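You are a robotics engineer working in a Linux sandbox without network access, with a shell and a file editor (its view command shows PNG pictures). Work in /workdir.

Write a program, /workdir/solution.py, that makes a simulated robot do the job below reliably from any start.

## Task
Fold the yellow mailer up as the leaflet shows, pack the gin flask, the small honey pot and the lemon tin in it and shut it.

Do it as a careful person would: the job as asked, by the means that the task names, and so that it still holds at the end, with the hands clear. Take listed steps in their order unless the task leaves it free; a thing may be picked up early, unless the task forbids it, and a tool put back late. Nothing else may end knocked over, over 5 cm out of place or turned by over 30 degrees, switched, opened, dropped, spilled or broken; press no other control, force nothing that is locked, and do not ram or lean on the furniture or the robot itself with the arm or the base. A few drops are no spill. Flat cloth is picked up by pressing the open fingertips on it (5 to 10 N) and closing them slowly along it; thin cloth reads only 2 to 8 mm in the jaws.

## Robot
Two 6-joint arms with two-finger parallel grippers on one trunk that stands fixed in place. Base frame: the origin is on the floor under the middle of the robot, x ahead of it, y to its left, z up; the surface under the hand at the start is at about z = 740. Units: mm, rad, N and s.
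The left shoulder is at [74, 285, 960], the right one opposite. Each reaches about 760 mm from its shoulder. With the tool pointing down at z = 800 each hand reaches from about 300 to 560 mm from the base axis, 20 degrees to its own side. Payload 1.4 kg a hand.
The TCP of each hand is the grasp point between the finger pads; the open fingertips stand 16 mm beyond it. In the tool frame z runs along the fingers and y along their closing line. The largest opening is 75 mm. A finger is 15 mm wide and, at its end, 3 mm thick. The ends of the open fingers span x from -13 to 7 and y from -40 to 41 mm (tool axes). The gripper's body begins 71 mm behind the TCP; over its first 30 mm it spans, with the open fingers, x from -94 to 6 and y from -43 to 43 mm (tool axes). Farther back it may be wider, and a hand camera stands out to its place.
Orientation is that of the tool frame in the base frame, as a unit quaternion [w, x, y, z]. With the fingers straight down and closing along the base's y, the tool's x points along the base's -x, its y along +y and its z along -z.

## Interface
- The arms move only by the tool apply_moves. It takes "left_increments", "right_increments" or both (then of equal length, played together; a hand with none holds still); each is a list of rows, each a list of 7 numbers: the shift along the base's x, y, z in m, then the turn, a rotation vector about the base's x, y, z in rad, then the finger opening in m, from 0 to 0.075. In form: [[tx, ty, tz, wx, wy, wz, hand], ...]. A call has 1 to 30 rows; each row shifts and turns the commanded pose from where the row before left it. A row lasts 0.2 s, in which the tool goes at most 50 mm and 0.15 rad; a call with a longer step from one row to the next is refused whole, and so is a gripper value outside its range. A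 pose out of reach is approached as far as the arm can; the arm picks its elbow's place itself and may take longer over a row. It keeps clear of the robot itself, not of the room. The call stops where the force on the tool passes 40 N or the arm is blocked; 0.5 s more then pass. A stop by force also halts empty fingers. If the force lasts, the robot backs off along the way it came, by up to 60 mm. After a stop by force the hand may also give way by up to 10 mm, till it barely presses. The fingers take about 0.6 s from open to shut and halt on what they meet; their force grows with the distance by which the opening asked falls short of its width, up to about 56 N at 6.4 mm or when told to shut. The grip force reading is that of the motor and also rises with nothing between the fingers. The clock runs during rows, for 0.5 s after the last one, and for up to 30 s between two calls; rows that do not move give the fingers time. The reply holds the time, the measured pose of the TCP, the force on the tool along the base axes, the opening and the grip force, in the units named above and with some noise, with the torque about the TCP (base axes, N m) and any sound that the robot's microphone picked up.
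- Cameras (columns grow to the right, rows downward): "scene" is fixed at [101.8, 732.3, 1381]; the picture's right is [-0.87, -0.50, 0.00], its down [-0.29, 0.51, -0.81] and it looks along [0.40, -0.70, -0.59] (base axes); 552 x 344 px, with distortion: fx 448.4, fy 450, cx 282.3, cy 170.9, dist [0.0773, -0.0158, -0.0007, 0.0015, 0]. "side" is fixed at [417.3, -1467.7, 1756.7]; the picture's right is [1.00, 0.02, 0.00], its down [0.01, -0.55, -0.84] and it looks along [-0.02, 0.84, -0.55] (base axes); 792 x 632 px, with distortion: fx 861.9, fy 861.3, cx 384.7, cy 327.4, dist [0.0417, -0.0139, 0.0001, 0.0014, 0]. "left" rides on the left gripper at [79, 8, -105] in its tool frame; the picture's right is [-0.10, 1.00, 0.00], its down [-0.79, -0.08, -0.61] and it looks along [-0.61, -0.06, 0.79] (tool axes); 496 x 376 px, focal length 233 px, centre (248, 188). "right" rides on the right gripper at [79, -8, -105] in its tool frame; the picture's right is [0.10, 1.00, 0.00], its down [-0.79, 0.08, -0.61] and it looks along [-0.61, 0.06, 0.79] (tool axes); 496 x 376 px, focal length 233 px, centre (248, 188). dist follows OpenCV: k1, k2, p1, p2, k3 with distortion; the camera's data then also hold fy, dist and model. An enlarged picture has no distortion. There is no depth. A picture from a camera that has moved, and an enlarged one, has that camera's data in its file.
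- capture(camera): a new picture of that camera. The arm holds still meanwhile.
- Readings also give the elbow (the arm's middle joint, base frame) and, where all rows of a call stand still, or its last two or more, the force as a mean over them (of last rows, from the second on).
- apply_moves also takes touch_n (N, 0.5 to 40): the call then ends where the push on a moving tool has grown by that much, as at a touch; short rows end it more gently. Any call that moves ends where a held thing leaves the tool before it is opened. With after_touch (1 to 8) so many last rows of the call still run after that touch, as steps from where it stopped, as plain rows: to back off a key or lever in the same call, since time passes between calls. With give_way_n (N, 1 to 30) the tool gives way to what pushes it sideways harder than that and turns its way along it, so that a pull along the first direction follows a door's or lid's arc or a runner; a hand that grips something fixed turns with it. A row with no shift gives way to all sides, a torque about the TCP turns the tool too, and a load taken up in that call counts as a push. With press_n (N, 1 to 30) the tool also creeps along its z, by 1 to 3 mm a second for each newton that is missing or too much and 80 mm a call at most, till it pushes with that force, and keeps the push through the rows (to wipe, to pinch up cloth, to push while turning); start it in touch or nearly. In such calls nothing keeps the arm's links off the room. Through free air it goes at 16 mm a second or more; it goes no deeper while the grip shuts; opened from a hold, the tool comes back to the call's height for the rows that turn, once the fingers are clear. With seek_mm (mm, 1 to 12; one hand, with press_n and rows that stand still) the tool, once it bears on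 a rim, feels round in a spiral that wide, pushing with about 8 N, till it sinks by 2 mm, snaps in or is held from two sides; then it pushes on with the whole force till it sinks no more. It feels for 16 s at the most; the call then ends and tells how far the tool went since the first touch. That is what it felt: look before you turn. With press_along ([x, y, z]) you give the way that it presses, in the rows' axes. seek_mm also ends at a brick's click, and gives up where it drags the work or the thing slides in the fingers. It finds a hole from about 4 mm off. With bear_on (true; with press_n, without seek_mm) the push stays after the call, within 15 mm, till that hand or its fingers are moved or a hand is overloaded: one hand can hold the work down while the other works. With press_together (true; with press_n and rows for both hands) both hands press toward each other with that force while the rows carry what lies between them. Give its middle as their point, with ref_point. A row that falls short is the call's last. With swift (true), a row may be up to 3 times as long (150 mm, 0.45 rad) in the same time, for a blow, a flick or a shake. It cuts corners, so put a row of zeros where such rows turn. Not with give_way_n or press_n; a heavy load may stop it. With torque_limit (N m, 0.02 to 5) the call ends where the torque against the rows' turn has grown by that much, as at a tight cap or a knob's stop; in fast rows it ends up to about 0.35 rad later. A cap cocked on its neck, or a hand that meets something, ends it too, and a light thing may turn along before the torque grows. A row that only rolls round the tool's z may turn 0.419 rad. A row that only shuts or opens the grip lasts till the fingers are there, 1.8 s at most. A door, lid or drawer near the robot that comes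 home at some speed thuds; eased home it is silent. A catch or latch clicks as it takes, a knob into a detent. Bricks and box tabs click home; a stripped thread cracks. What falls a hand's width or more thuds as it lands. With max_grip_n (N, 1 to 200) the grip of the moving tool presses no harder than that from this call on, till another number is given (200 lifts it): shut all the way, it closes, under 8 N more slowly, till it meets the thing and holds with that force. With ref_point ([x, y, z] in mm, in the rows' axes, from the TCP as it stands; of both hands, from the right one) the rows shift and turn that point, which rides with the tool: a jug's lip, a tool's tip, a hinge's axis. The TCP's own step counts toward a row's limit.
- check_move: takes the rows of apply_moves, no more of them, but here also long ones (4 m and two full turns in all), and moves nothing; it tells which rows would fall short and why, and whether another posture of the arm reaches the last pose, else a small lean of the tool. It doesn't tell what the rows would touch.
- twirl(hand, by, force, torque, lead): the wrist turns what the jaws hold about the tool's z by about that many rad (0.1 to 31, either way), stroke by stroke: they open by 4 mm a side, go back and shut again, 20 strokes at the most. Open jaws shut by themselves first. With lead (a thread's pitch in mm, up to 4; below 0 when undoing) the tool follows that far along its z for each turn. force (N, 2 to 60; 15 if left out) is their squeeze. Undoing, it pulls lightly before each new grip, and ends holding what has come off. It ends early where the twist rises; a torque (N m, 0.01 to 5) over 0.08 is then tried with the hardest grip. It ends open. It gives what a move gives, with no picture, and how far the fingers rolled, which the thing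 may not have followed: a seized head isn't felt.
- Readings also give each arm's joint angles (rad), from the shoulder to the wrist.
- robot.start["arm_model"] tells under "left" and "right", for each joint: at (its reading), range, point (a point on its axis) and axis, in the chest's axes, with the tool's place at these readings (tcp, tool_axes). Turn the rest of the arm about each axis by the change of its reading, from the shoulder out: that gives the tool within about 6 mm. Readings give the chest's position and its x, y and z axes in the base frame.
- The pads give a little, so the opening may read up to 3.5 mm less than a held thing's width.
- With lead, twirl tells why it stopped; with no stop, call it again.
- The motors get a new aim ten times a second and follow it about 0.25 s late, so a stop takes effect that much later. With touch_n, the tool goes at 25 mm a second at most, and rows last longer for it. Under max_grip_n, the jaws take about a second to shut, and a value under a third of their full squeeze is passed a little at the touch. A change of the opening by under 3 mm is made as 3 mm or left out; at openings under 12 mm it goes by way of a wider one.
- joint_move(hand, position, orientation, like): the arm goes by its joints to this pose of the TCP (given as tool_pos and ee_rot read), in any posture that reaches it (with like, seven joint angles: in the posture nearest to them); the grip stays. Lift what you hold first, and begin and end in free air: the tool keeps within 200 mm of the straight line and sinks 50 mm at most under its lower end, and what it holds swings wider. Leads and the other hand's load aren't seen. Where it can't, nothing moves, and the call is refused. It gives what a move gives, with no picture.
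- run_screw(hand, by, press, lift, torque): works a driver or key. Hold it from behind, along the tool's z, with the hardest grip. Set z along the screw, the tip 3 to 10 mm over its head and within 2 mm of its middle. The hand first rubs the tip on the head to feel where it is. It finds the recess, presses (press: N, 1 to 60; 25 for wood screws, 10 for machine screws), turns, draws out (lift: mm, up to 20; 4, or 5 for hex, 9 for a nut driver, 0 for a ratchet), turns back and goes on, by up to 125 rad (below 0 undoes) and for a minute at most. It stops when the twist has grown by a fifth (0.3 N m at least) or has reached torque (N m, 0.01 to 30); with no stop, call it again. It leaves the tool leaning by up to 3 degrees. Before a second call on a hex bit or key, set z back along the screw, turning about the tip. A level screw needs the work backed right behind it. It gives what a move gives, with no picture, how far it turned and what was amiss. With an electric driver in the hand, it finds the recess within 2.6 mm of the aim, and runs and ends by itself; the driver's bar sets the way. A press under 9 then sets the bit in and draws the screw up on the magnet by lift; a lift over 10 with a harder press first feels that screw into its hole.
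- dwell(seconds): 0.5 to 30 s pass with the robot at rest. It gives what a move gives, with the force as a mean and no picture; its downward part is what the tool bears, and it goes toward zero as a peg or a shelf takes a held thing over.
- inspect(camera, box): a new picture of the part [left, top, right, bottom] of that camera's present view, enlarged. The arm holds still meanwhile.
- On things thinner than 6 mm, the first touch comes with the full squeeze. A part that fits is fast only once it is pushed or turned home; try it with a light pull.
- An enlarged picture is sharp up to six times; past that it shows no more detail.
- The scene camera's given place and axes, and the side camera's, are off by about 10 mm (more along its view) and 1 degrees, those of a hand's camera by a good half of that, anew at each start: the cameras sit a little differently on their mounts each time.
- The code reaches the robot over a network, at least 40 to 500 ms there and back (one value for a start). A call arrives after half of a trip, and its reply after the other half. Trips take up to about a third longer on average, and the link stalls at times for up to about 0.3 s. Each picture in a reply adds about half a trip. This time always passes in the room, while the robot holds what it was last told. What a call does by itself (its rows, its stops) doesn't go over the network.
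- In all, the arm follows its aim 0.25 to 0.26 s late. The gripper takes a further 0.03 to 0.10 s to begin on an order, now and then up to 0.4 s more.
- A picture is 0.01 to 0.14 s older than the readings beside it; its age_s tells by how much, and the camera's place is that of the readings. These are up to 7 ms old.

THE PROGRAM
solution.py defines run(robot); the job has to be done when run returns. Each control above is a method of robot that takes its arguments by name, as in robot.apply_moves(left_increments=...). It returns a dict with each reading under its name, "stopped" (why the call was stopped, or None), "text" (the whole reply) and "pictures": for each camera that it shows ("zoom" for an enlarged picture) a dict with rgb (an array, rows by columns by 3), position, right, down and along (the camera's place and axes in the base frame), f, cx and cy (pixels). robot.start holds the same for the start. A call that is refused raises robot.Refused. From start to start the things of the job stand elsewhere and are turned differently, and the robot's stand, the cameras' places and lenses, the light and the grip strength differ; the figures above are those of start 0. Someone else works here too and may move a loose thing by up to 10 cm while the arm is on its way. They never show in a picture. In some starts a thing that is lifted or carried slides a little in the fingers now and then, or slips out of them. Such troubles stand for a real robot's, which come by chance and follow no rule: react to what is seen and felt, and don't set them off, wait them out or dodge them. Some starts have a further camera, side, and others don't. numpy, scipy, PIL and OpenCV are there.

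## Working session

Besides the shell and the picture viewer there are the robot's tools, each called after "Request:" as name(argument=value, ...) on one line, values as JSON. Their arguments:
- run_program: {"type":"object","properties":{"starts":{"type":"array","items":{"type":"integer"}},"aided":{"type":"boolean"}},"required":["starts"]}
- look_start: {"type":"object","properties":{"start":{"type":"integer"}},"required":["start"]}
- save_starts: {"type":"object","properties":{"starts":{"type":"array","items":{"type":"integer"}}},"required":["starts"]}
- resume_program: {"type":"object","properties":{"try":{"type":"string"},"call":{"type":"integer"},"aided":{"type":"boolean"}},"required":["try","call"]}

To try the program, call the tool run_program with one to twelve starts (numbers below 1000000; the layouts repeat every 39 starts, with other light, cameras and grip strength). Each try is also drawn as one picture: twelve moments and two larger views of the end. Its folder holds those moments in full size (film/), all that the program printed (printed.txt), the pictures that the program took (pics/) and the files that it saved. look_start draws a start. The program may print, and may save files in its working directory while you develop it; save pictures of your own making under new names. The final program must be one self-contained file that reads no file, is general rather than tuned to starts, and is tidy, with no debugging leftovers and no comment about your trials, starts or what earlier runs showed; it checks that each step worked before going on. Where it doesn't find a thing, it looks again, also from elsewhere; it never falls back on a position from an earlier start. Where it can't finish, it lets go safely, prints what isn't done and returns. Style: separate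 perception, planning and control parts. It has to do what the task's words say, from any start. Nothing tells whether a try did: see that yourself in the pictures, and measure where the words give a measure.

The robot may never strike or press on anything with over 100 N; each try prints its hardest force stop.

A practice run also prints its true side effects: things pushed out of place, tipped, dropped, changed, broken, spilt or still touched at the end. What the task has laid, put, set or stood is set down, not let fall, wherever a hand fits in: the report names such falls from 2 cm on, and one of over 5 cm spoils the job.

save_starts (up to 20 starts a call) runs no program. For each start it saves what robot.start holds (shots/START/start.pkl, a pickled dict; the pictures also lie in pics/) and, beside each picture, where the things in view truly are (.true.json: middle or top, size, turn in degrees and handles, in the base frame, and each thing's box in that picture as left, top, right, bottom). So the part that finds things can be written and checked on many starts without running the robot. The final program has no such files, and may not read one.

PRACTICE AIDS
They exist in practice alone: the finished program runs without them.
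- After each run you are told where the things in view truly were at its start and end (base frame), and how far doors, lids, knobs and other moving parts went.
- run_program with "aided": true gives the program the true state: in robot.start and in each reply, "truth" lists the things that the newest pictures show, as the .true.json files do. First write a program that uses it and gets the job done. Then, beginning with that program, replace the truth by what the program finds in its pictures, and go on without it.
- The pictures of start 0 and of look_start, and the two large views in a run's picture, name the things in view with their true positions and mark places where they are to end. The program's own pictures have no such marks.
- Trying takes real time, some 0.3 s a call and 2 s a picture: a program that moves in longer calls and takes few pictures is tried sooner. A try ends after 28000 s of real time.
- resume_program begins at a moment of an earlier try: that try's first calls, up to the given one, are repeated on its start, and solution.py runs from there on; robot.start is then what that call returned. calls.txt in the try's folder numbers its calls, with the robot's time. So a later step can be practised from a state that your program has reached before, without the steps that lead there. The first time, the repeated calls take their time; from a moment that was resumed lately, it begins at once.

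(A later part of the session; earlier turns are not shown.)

View /workdir/v/a.png

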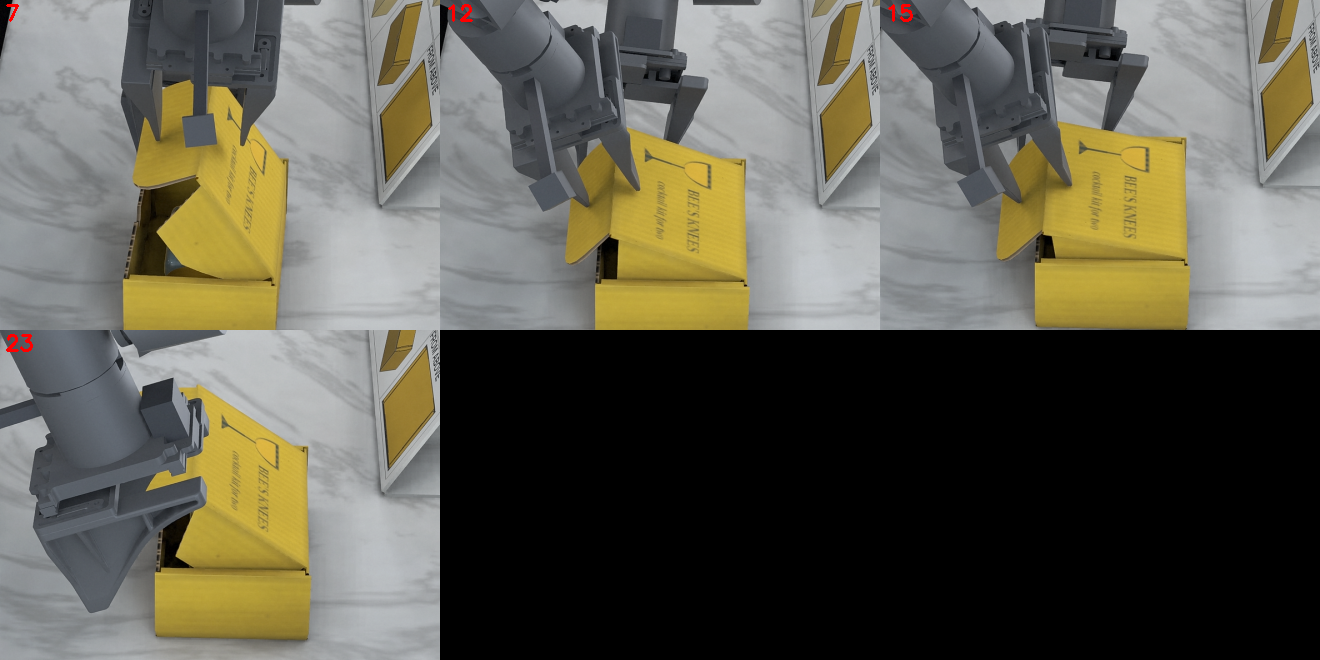

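```bash
cd /workdir && ls && cat solution.py
```

```text
dev
last.sh
pics
runs
shots
solution.py
start0
v
import sys; sys.path.insert(0,'/workdir/dev')
from ops import *
@guard
def run(robot):
    e=Exp(robot,'089_start0/tuck'); R=Side(e,1); L=Side(e,-1)
    close2(R); e.mark('down')
```

```bash
cd /workdir && cat dev/base.py dev/ctl.py
```

```text
import numpy as np, cv2, pickle, time, os, json
from scipy.spatial.transform import Rotation as Rot
np.set_printoptions(precision=1,suppress=True,linewidth=200)
def unit(v): v=np.asarray(v,float); return v/np.linalg.norm(v)
def rv(v): return Rot.from_rotvec(v).as_matrix()
def Rz(d): return rv([0,0,np.radians(d)])
def quatR(q): return Rot.from_quat([q[1],q[2],q[3],q[0]]).as_matrix()
DOWN=np.diag([-1.,1,-1])
def frame(z,x):
    z=unit(z); x=np.asarray(x,float); x=unit(x-z*(x@z)); return np.column_stack([x,np.cross(z,x),z])
def proj(p,P):
    d=np.asarray(P,float)-p['position']; w=d@p['along']; x=d@p['right']/w; y=d@p['down']/w
    if 'dist' in p:
        k1,k2,p1,p2,k3=p['dist']; r2=x*x+y*y; f=1+k1*r2+k2*r2*r2
        x,y=x*f+2*p1*x*y+p2*(r2+2*x*x),y*f+p1*(r2+2*y*y)+2*p2*x*y
    return np.stack([x*p['f']+p['cx'],y*p.get('fy',p['f'])+p['cy']],-1)
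def loadpic(path):
    p=json.load(open(path[:-4]+'.json'))
    for k in ['position','right','down','along']: p[k]=np.array(p[k])
    p['rgb']=cv2.imread(path)[:,:,::-1].copy(); return p
class Bot:
    def __init__(s,robot):
        s.robot=robot; s.r=robot.start; s.f=open('log.txt','w')
        s.cmd={h:[s.pos(h),s.rot(h),s.r[h+'_width']] for h in ['left','right']}
        s.hist=[]; s.n=0
    def log(s,*a): print(*a,file=s.f,flush=True)
    def pos(s,h): return np.array(s.r[h+'_tool_pos'],float)
    def rot(s,h): return quatR(s.r[h+'_ee_rot'])
    def force(s,h): return np.array(s.r[h+'_contact_force'],float)
    def go(s,left=None,right=None,step=25,turn=0.12,n=1,**kw):
        tg={h:t for h,t in [('left',left),('right',right)] if t is not None}
        N=n; rows={}
        for h,t in tg.items():
            c=s.cmd[h]; t=tg[h]=[c[i] if i>=len(t) or t[i] is None else (np.array(t[i],float) if i<2 else t[i]) for i in range(3)]
            w=Rot.from_matrix(t[1]@c[1].T).as_rotvec(); d=t[0]-c[0]
            N=max(N,int(np.ceil(np.linalg.norm(d)/step)),int(np.ceil(np.linalg.norm(w)/turn))); rows[h]=(d,w,t[2])
        for k in range(0,N,30):
            m=min(30,N-k)
            s.r=s.robot.apply_moves(**{h+'_increments':[[*(d/N/1000),*(w/N),g/1000]]*m for h,(d,w,g) in rows.items()},**kw); s.n+=1
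            if s.r['stopped']: s.log('STOP',s.r['stopped']); break
        for h,t in tg.items():
            s.cmd[h]=t if not s.r['stopped'] else [s.pos(h),s.rot(h),t[2]]
        s.hist.append(({h:list(c) for h,c in s.cmd.items()},{k:v for k,v in s.r.items() if k not in('pictures','text')}))
        if 'click' in s.r['text'] or 'sound' in s.r['text']: s.log('SOUND',[l for l in s.r['text'].split('\n') if 'click' in l or 'sound' in l])
        return s.r
    def zoom(s,cam,P,half):
        p=s.robot.start['pictures'][cam] if cam in('scene','side') else None
        c=proj(p,P); h=half*p['f']/((np.array(P)-p['position'])@p['along']); a=p['rgb'].shape[1]/p['rgb'].shape[0]
        s.r={**s.r,**s.robot.inspect(camera=cam,box=[float(x) for x in(c[0]-h*a,c[1]-h,c[0]+h*a,c[1]+h)])}; s.n+=1
        return s.r['pictures']['zoom']
    def cap(s,cam):
        s.r={**s.r,**s.robot.capture(camera=cam)}; s.n+=1; return s.r['pictures'][cam]
    def save(s): pickle.dump(s.hist,open('hist.pkl','wb'))
class Arm:
    def __init__(s,m,chest=(0,0,960)):
        I=[0,1,3,4,5,6]; s.I=I
        s.at=np.array(m['at'])[I]; s.lim=np.array(m['range'])[I]; s.pt=np.array(m['point'])[I]+chest
        s.ax=np.array(m['axis'])[I]; s.ax/=np.linalg.norm(s.ax,axis=1)[:,None]
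        s.tcp=np.array(m['tcp'])+chest; u,_,v=np.linalg.svd(np.array(m['tool_axes']).T); s.R0=u@v
    def fk(s,q,full=False):
        R=np.eye(3); t=np.zeros(3); P=[];A=[]
        for i in range(6):
            P.append(R@s.pt[i]+t); A.append(R@s.ax[i])
            a=s.ax[i]; th=q[i]-s.at[i]; K=np.array([[0,-a[2],a[1]],[a[2],0,-a[0]],[-a[1],a[0],0]])
            r=np.eye(3)+np.sin(th)*K+(1-np.cos(th))*K@K
            t=t+R@(s.pt[i]-r@s.pt[i]); R=R@r
        p=R@s.tcp+t
        if full: return p,R@s.R0,np.array(P),np.array(A)
        return p,R@s.R0
    def jac(s,q):
        p,R,P,A=s.fk(q,True); return np.vstack([np.cross(A,p-P).T,A.T])
    def ik(s,p,R,q=None,it=40):
        q=s.at.copy() if q is None else np.array(q,float)
        for _ in range(it):
            p0,R0,P,A=s.fk(q,True); e=np.r_[(p-p0)/200,Rot.from_matrix(R@R0.T).as_rotvec()]
            if np.abs(e).max()<2e-4: break
            J=np.vstack([np.cross(A,p0-P).T/200,A.T])
            d=np.linalg.solve(J.T@J+1e-3*np.eye(6),J.T@e); d*=min(1,0.5/np.abs(d).max())
            q=np.clip(q+d,s.lim[:,0],s.lim[:,1])
        return q,np.abs(e).max()
def q6(r,h): return np.array(r[h+'_joint angles'])[[0,1,3,4,5,6]]
def tool(yaw=0,pitch=0,roll=0):
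    """yaw about z; pitch>0: fingers point away from the camera side (forward); roll>0: fingers point left"""
    return Rz(yaw)@rv([0,-np.radians(pitch),0])@rv([np.radians(roll),0,0])@DOWN
SPH=np.array([(0,1,0,0,10,6),(0,1,-8,3,-10,11),(0,1,-12,5,-35,15),(0,1,-45,8,-45,13),(0,1,-85,6,-55,12),(0,1,-5,10,-58,12),
    (0,2,-5,28,-72,15),(0,2,-84,30,-72,15),(0,2,-44,28,-72,15),
    (0,0,-44,0,-100,30),(0,0,-44,0,-135,31),(0,0,-44,0,-170,32),(0,0,87,0,-116,18),(0,0,45,0,-116,8),(0,0,10,0,-116,8),(0,0,-85,0,-95,14),
    (1,0,70,0,-76,34),(1,0,35,0,-72,30),(1,0,65,0,-45,32),(1,0,-4,0,-3,47),(1,2,9,8,0,42),
    (2,0,-45,0,20,45),(2,0,-100,0,35,42),(2,0,-160,0,40,42)],float)
_m=SPH[SPH[:,1]>0].copy(); _m[:,3]*=-1; SPG=np.r_[SPH[:,1]==1,-1.*(_m[:,1]==1)]; SPH=np.vstack([SPH,_m])
def spheres(arm,h,q,g):
    p,R,P,Ax=arm.fk(q,True); head=(1 if h=='left' else -1)*Ax[4]; pitch=Ax[3]; f=unit(P[3]-P[2])
    O=np.array([p,P[3],P[3]]); M=np.array([R,np.column_stack([head,pitch,np.cross(head,pitch)]),np.column_stack([f,pitch,np.cross(f,pitch)])])
    loc=SPH[:,2:5].copy(); loc[:,1]+=SPG*g/2; i=SPH[:,0].astype(int)
    return O[i]+np.einsum('sij,sj->si',M[i],loc)
def gap(a,b): return (np.linalg.norm(a[:,None]-b[None],axis=2)-SPH[:,5][:,None]-SPH[:,5]).min()
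from model import *
import traceback
STD=('clock','left_','right_','chest','left joints','right joints')
KP=np.array([80,80,80,12,10,10.]); LAG=np.array([5,13,10,8,6,5])*1e-3
class W:
    """waypoint; unset fields keep their value"""
    def __init__(s,p=None,R=None,w=None,F=None,at=None): s.p=p;s.R=R;s.w=w;s.F=F;s.at=at
class Exp:
    DQ={'right':np.radians([-1.3,-0.8,1.5,-1,-2.8,0.4]),'left':np.radians([-0.1,-1,2.1,-3,-1.3,-0.1])}
    def __init__(s,robot,state=None):
        s.robot=robot; s.r=robot.start; s.f=open('log.txt','w'); s.n=0; s.hist=[]; s.pics=[]
        s.st=pickle.load(open('/workdir/shots/0/start.pkl','rb'))
        s.arm={h:Arm(s.st['arm_model'][h]) for h in('left','right')}
        s.lag={h:np.array([LAG,LAG]) for h in s.arm}; s.c=np.array([398.3,-62.6,741.5]); s.yaw=-98.3; s.A={}
        if state: s.cmd,s.tgt,s.c,s.yaw,s.slack,s.r,s.A,s.qt=pickle.load(open('/workdir/runs/'+state+'.pkl','rb'))
        else:
            s.cmd={h:s.read(h) for h in s.arm}; s.slack={h:np.zeros(6) for h in s.arm}; s.qt={h:s.q(h)+s.DQ[h] for h in s.arm}
            s.tgt={h:W(*s.tip(h),s.r[h+'_width'],np.zeros(3)) for h in s.arm}
    def log(s,*a): print(*a,file=s.f,flush=True)
    def mark(s,name):
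        pickle.dump((s.cmd,s.tgt,s.c,s.yaw,s.slack,{k:v for k,v in s.r.items() if k!='pictures'},s.A,s.qt),open(name+'.pkl','wb')); s.log('MARK',name,'call',s.n)
    def read(s,h): return np.array(s.r[h+'_tool_pos'],float),quatR(s.r[h+'_ee_rot'])
    def q(s,h): return s.arm[h].ik(*s.read(h),q6(s.r,h))[0]
    def tip(s,h,at=(0,0,16)):
        p,R=s.arm[h].fk(s.q(h)+s.DQ[h]); return p+R@at,R
    def B(s,*p): return s.c+Rz(s.yaw)@np.array(p,float)
    def V(s,*p): return Rz(s.yaw)@np.array(p,float)
    def inB(s,p): return Rz(s.yaw).T@(p-s.c)
    def RB(s,*a): return Rz(s.yaw+90)@tool(*a)
    def low(s,R,w):
        """tool point: lowest corner of the lower finger"""
        return np.array([5*-np.sign(R[2,0])*min(1,abs(R[2,0])*10),-np.sign(R[2,1])*w/2,16])
    def path(s,left=None,right=None,step=25,turn=0.11,hold=0,free=False,**kw):
        P={h:(w if isinstance(w,list) else [w]) for h,w in(('left',left),('right',right)) if w is not None}
        seq={h:[] for h in P}; qs={h:[] for h in P}
        for k in range(max(len(w) for w in P.values())):
            N=1; seg={}
            for h,ws in P.items():
                c=s.tgt[h]; t=ws[min(k,len(ws)-1)]; R=c.R if t.R is None else t.R
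                p=c.p if t.p is None else t.p if t.at is None else t.p-R@(np.array(t.at)-[0,0,16])
                t=W(p,R,c.w if t.w is None else t.w,c.F if t.F is None else np.array(t.F,float))
                a=Rot.from_matrix(t.R@c.R.T).as_rotvec(); seg[h]=(c,t,a); s.tgt[h]=t
                N=max(N,int(np.ceil(max(np.linalg.norm(t.p-c.p)/step,np.linalg.norm(a)/turn,np.linalg.norm(t.F-c.F)/5))))
            for h,(c,t,a) in seg.items():
                A=s.arm[h]
                for f in np.arange(1,N+1)/N:
                    R=rv(a*f)@c.R; p=c.p+f*(t.p-c.p); q,err=A.ik(p-16*R[:,2],R,s.qt[h])
                    if err>2e-3: s.log('UNREACH',h,s.inB(p),err,np.degrees(q),[(f.name,f.lineno) for f in traceback.extract_stack()[-4:-1]]); raise RuntimeError('unreachable')
                    s.slack[h]=np.clip(s.slack[h]+(q-s.qt[h])/0.002,-1,1); s.qt[h]=q
                    _,_,O,X=A.fk(q,True); tau=np.cross(X,p-O)@(c.F+f*(t.F-c.F))/1000
                    k=s.slack[h]; qc=q+np.where(k>0,s.lag[h][0],s.lag[h][1])*k+tau/KP
                    seq[h].append((*A.fk(qc-s.DQ[h]),t.w)); qs[h].append((q,t.w))
        mg=1e9
        for k in range(len(qs[h])):
            mg=min(mg,gap(*[spheres(s.arm[a],a,*(qs[a][k] if a in P else (s.qt[a],s.tgt[a].w))) for a in('left','right')]))
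        if mg<10: s.log('GAP',round(mg),[(f.name,f.lineno) for f in traceback.extract_stack()[-5:-1]])
        if mg<-3: raise RuntimeError('arms too close')
        for h in P:
            g=min(np.min(np.linalg.norm(np.maximum(0,S[:,[0,2]]-[150,838]),axis=1)-SPH[:,5]) for q,w in qs[h] for S in [spheres(s.arm[h],h,q,w)])
            if g<18: s.log('GAP body',h,round(g))
        if free:
            bad=[(k,h,c) for h in P for k,(q,g) in enumerate(qs[h]) for c in [clear(s,h,q,w=g,tol=0)] if c]
            if bad: s.log('TOUCH',len(qs[h]),bad[0],bad[len(bad)//2],bad[-1])
        rows={h:[] for h in P}
        for h in P:
            for p,R,g in seq[h]+[seq[h][-1]]*hold:
                c=s.cmd[h]; rows[h].append([*((p-c[0])/1000),*Rot.from_matrix(R@c[1].T).as_rotvec(),g/1000]); s.cmd[h]=(p,R)
        X=np.hstack([rows[h] for h in P]); out=[]
        for x in X:
            x=x.reshape(-1,7).copy(); n=int(max(np.linalg.norm(x[:,:3],axis=1).max()/0.049,np.linalg.norm(x[:,3:6],axis=1).max()/0.148))+1
            x[:,:6]/=n; out+=[x]*n
        for k in range(0,len(out),30):
            s.r=s.robot.apply_moves(**{h+'_increments':[x[i].tolist() for x in out[k:k+30]] for i,h in enumerate(P)},**kw); s.n+=1
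            ex=[l for l in s.r['text'].split('\n') if not l.startswith(STD)]
            if ex: s.log('TEXT',ex)
            s.A.update(angles(s.r))
            if s.r['stopped'] and 'held thing' in s.r['stopped']:
                for a in s.arm: s.cmd[a]=s.read(a); s.qt[a]=s.q(a)+s.DQ[a]; s.slack[a]*=0
                s.path(left=W(),right=W()); break
            if s.r['stopped'] or any('short by' in l for l in ex):
                s.show(list(P)[0],'STOP')
                s.look('side'); raise RuntimeError('stopped')
        for h in P: s.hist.append((h,s.cmd[h],s.tgt[h].F,s.qt[h]-s.DQ[h],{k:v for k,v in s.r.items() if k.startswith(h)}))
        pickle.dump(s.hist,open('hist.pkl','wb'))
    def settle(s,h,tol=1.2,n=3):
        for _ in range(n):
            q=s.q(h); err=np.linalg.norm(s.tip(h)[0]-s.tgt[h].p); s.errs=getattr(s,'errs',[])+[round(float(err),1)]
            if err<tol: break
            if err>20: s.show(h,'FAR'); s.look('side'); raise RuntimeError('far')
            d=s.arm[h].ik(*s.cmd[h],q)[0]-q; k=s.slack[h]
            for i,m in enumerate((k>0.9,k<-0.9)): s.lag[h][i][m]=np.clip((d*np.sign(k))[m],0.2*LAG[m],2.5*LAG[m])
            s.qt[h]=q+s.DQ[h]; s.path(**{h:W()})
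        s.log('  settle',s.errs,round(float(np.linalg.norm(s.tip(h)[0]-s.tgt[h].p)),1)); s.errs=[]
    def here(s,h):
        """take the measured pose as the planned one"""
        s.tgt[h].p,s.tgt[h].R=s.tip(h); s.qt[h]=s.q(h)+s.DQ[h]
    def show(s,h,tag='',parts=None,at=(0,0,16)):
        a=angles(s.r); p=s.inB(s.tip(h,at)[0]); t=s.tgt[h]
        try: c,y=true_pose(s.r); m=f'{s.inB(c)[:2]} {y-s.yaw:.1f}'
        except KeyError: m=''
        s.log(s.n,tag,h[0],'to',s.inB(t.p+t.R@(np.array(at)-[0,0,16])),'at',p,'F',(Rz(s.yaw).T@s.r[h+'_contact_force']).round(),'w',s.r[h+'_width'],'box',m,' '.join(f'{k}={v}' for k,v in a.items() if (abs(v)>1.5 if parts is None else k in parts)),*[f'[{a[0]} {c}]' for a in('left','right') for c in [clear(s,a,skip=parts or ())] if c])
    def look(s,cam='side',at=(0,0,20),half=130):
        if cam in('left','right') and half<100:
            sg=1 if cam=='right' else -1; d=np.array(at)-[79,-8*sg,-105]; z=d@[-.61,.06*sg,.79]; u=248+233*(d@[.1*sg,1,0])/z; v=188+233*(d@[-.79,.08*sg,-.61])/z; k=233*half/z
            r=s.robot.inspect(camera=cam,box=[u-k*1.32,v-k,u+k*1.32,v+k]); p=r['pictures']['zoom']
        elif cam in('left','right'): r=s.robot.capture(camera=cam); p=r['pictures'][cam]
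        elif half is None: r=s.robot.capture(camera=cam); p=r['pictures'][cam]
        else:
            p0=s.st['pictures'][cam]; P=s.B(*at); c=proj(p0,P); h=half*p0['f']/((P-p0['position'])@p0['along']); a=p0['rgb'].shape[1]/p0['rgb'].shape[0]
            r=s.robot.inspect(camera=cam,box=[float(x) for x in(c[0]-h*a,c[1]-h,c[0]+h*a,c[1]+h)]); p=r['pictures']['zoom']
        s.r={**s.r,**r}; s.n+=1; s.A.update(angles(s.r))
        im=cv2.resize((255*(p['rgb'][:,:,::-1]/255.)**0.8).astype('u1'),(440,330),interpolation=cv2.INTER_AREA); cv2.putText(im,str(s.n),(5,20),0,0.7,(0,0,255),2)
        s.pics.append(im); L=s.pics+[0*im]*(-len(s.pics)%3)
        cv2.imwrite('/workdir/v/a.png',np.vstack([np.hstack(L[i:i+3]) for i in range(0,len(L),3)]))
        return p
    def sync(s):
        c,y=true_pose(s.r); s.c=c; s.yaw=y
def guard(f):
    def run(robot):
        try: f(robot)
        except RuntimeError as x: print('ERR',x)
    return run
def swing(e,h,point,axis,deg,step=6,**kw):
    """waypoints that turn the present target about an axis (box frame)"""
    t=e.tgt[h]; n=int(np.ceil(abs(deg)/step)); P=e.B(*point); out=[]
    for f in np.arange(1,n+1)/n:
        r=rv(e.V(*axis)*np.radians(deg)*f); out.append(W(P+r@(t.p-P),r@t.R,**kw))
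    return out
def compl(e,h,at=(0,0,16)):
    A=e.arm[h]; p,R,O,X=A.fk(e.qt[h],True); J=np.cross(X,p+R@at-O).T; return J@np.diag(1/KP)@J.T/1000
def follow(e,h,fn,ts,parts,f=0,fmax=16,gain=0.8,step=6,quiet=False):
    """fn(t)->(W, unit push direction); the push force is adapted to the measured lag"""
    for t in ts:
        w,d=fn(t); F0=np.zeros(3) if w.F is None else w.F; w.F=F0+f*d; at=(0,0,16) if w.at is None else w.at
        e.path(**{h:w},step=step); err=w.p-e.tip(h,at)[0]; c=d@compl(e,h,at)@d
        if not quiet: e.log('   ',e.n,t,'f %.1f'%f,'err',Rz(e.yaw).T@err,'lag %.1f c %.1f'%(err@d,c),' '.join(f'{k}={e.A[k]}' for k in parts))
        f=float(np.clip(f+gain*(err@d)/c,0,fmax))
    return f
def onpanel(e,name,ang,pt,z,x,**kw):
    """tool pose with the fingertips at pt of a panel (flat coordinates), fingers along z, camera toward x"""
    R,t=panel_frames(ang)[name]; Q=Rz(e.yaw)@R
    return W(e.B(*(R@np.array([*pt,0.][:3])+t)),Q@frame([*z,0][:3],[*x,0][:3]),**kw)
def away(e,h,d,**kw): t=e.tgt[h]; return W(t.p-d*t.R[:,2],**kw)
def keys(K,n):
    """rows interpolated between key rows, n[i] steps each"""
    K=np.array(K,float); n=[n]*(len(K)-1) if np.isscalar(n) else n
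    return [tuple(np.round(a+(b-a)*f,1).tolist()) for a,b,m in zip(K,K[1:],n) for f in np.arange(1,m+1)/m]
def face(e,name,ang,pt,R,w,finger,off=1.5):
    """fingertip (finger=+-1 along tool y) on the outside of a panel; returns W and the push direction"""
    Q,t=panel_frames(ang)[name]; a=np.array([0,finger*(w/2+1),16])
    return W(e.B(*(Q@np.array([*pt,-off])+t)),R,w,at=a),e.V(*Q[:,2])
def straddle(e,O,I,y=0,s=1,pitch=0,**kw):
    """outer fingertip at O=(x,z), inner one at I; s=1 right side"""
    d=np.array(I,float)-O; w=np.hypot(*d); roll=np.degrees(np.arctan2(d[1],-d[0]))
    return W(e.B(s*O[0],y,O[1]),e.RB(0,pitch,s*roll),w,at=np.array([0,-s*w/2,16]),**kw)
def _finger():
    P=[]
    for L in range(14,72,7):
        xs=np.interp(L,[0,10,20,30,40,50,60],[5,14,26,42,62,86,94])
        for x in np.linspace(3,-xs+3,max(2,int(xs/7))):
            P.append((x,3,16-L))
            if x>-10: P.append((x,0.3*L,16-L))
    return np.array(P)
FING=_finger(); HULL={n:cv2.convexHull(np.array(v[3],'f4'))[:,0].astype(float) for n,v in PANELS.items()}
def polydist(po,Y):
    d=np.roll(po,-1,0)-po; r=Y[:,None]-po; t=np.clip((r*d).sum(2)/(d*d).sum(1),0,1); c=d[:,0]*r[...,1]-d[:,1]*r[...,0]
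    return np.linalg.norm(r-t[...,None]*d,axis=2).min(1)*~((c>=0).all(1)|(c<=0).all(1))
def clear(e,h,pose=None,ang=None,skip=(),w=None,tol=3):
    """smallest clearances between hand parts and panels"""
    q=e.q(h)+e.DQ[h] if pose is None else pose; w=e.r[h+'_width'] if w is None else w; p,R=e.arm[h].fk(q)
    S=spheres(e.arm[h],h,q,w); k=(SPH[:,1]!=1); pts=[S[k]]; rad=[SPH[k,5]]; nm=[('cam' if r[0]==0 and r[2]>0 else 'body' if r[0]==0 else 'wrist') for r in SPH[k]]
    for sg in(1,-1): F=FING*[1,sg,1]+[0,sg*w/2,0]; pts.append(p+F@R.T); rad.append(np.full(len(F),3.)); nm+=[f'f{sg}:{int(f[0])},{int(16-f[2])}' for f in F]
    X=(np.vstack(pts)-e.c)@Rz(e.yaw); rad=np.concatenate(rad); out=[]
    for n,(r,t) in panel_frames(e.A if ang is None else ang).items():
        if n in skip: continue
        Y=(X-t)@r; po=np.array(PANELS[n][3],'f4'); d=polydist(HULL[n],Y[:,:2])
        g=np.hypot(d,np.maximum(0,np.abs(Y[:,2])-1.5))-rad; i=g.argmin()
        if g[i]<tol: out.append(f'{n}/{nm[i]}={g[i]:.0f}')
    g=X[:,2]+1.5-rad
    if g.min()<6: out.append(f'table/{nm[g.argmin()]}={g.min():.0f}')
    return ' '.join(out)
```

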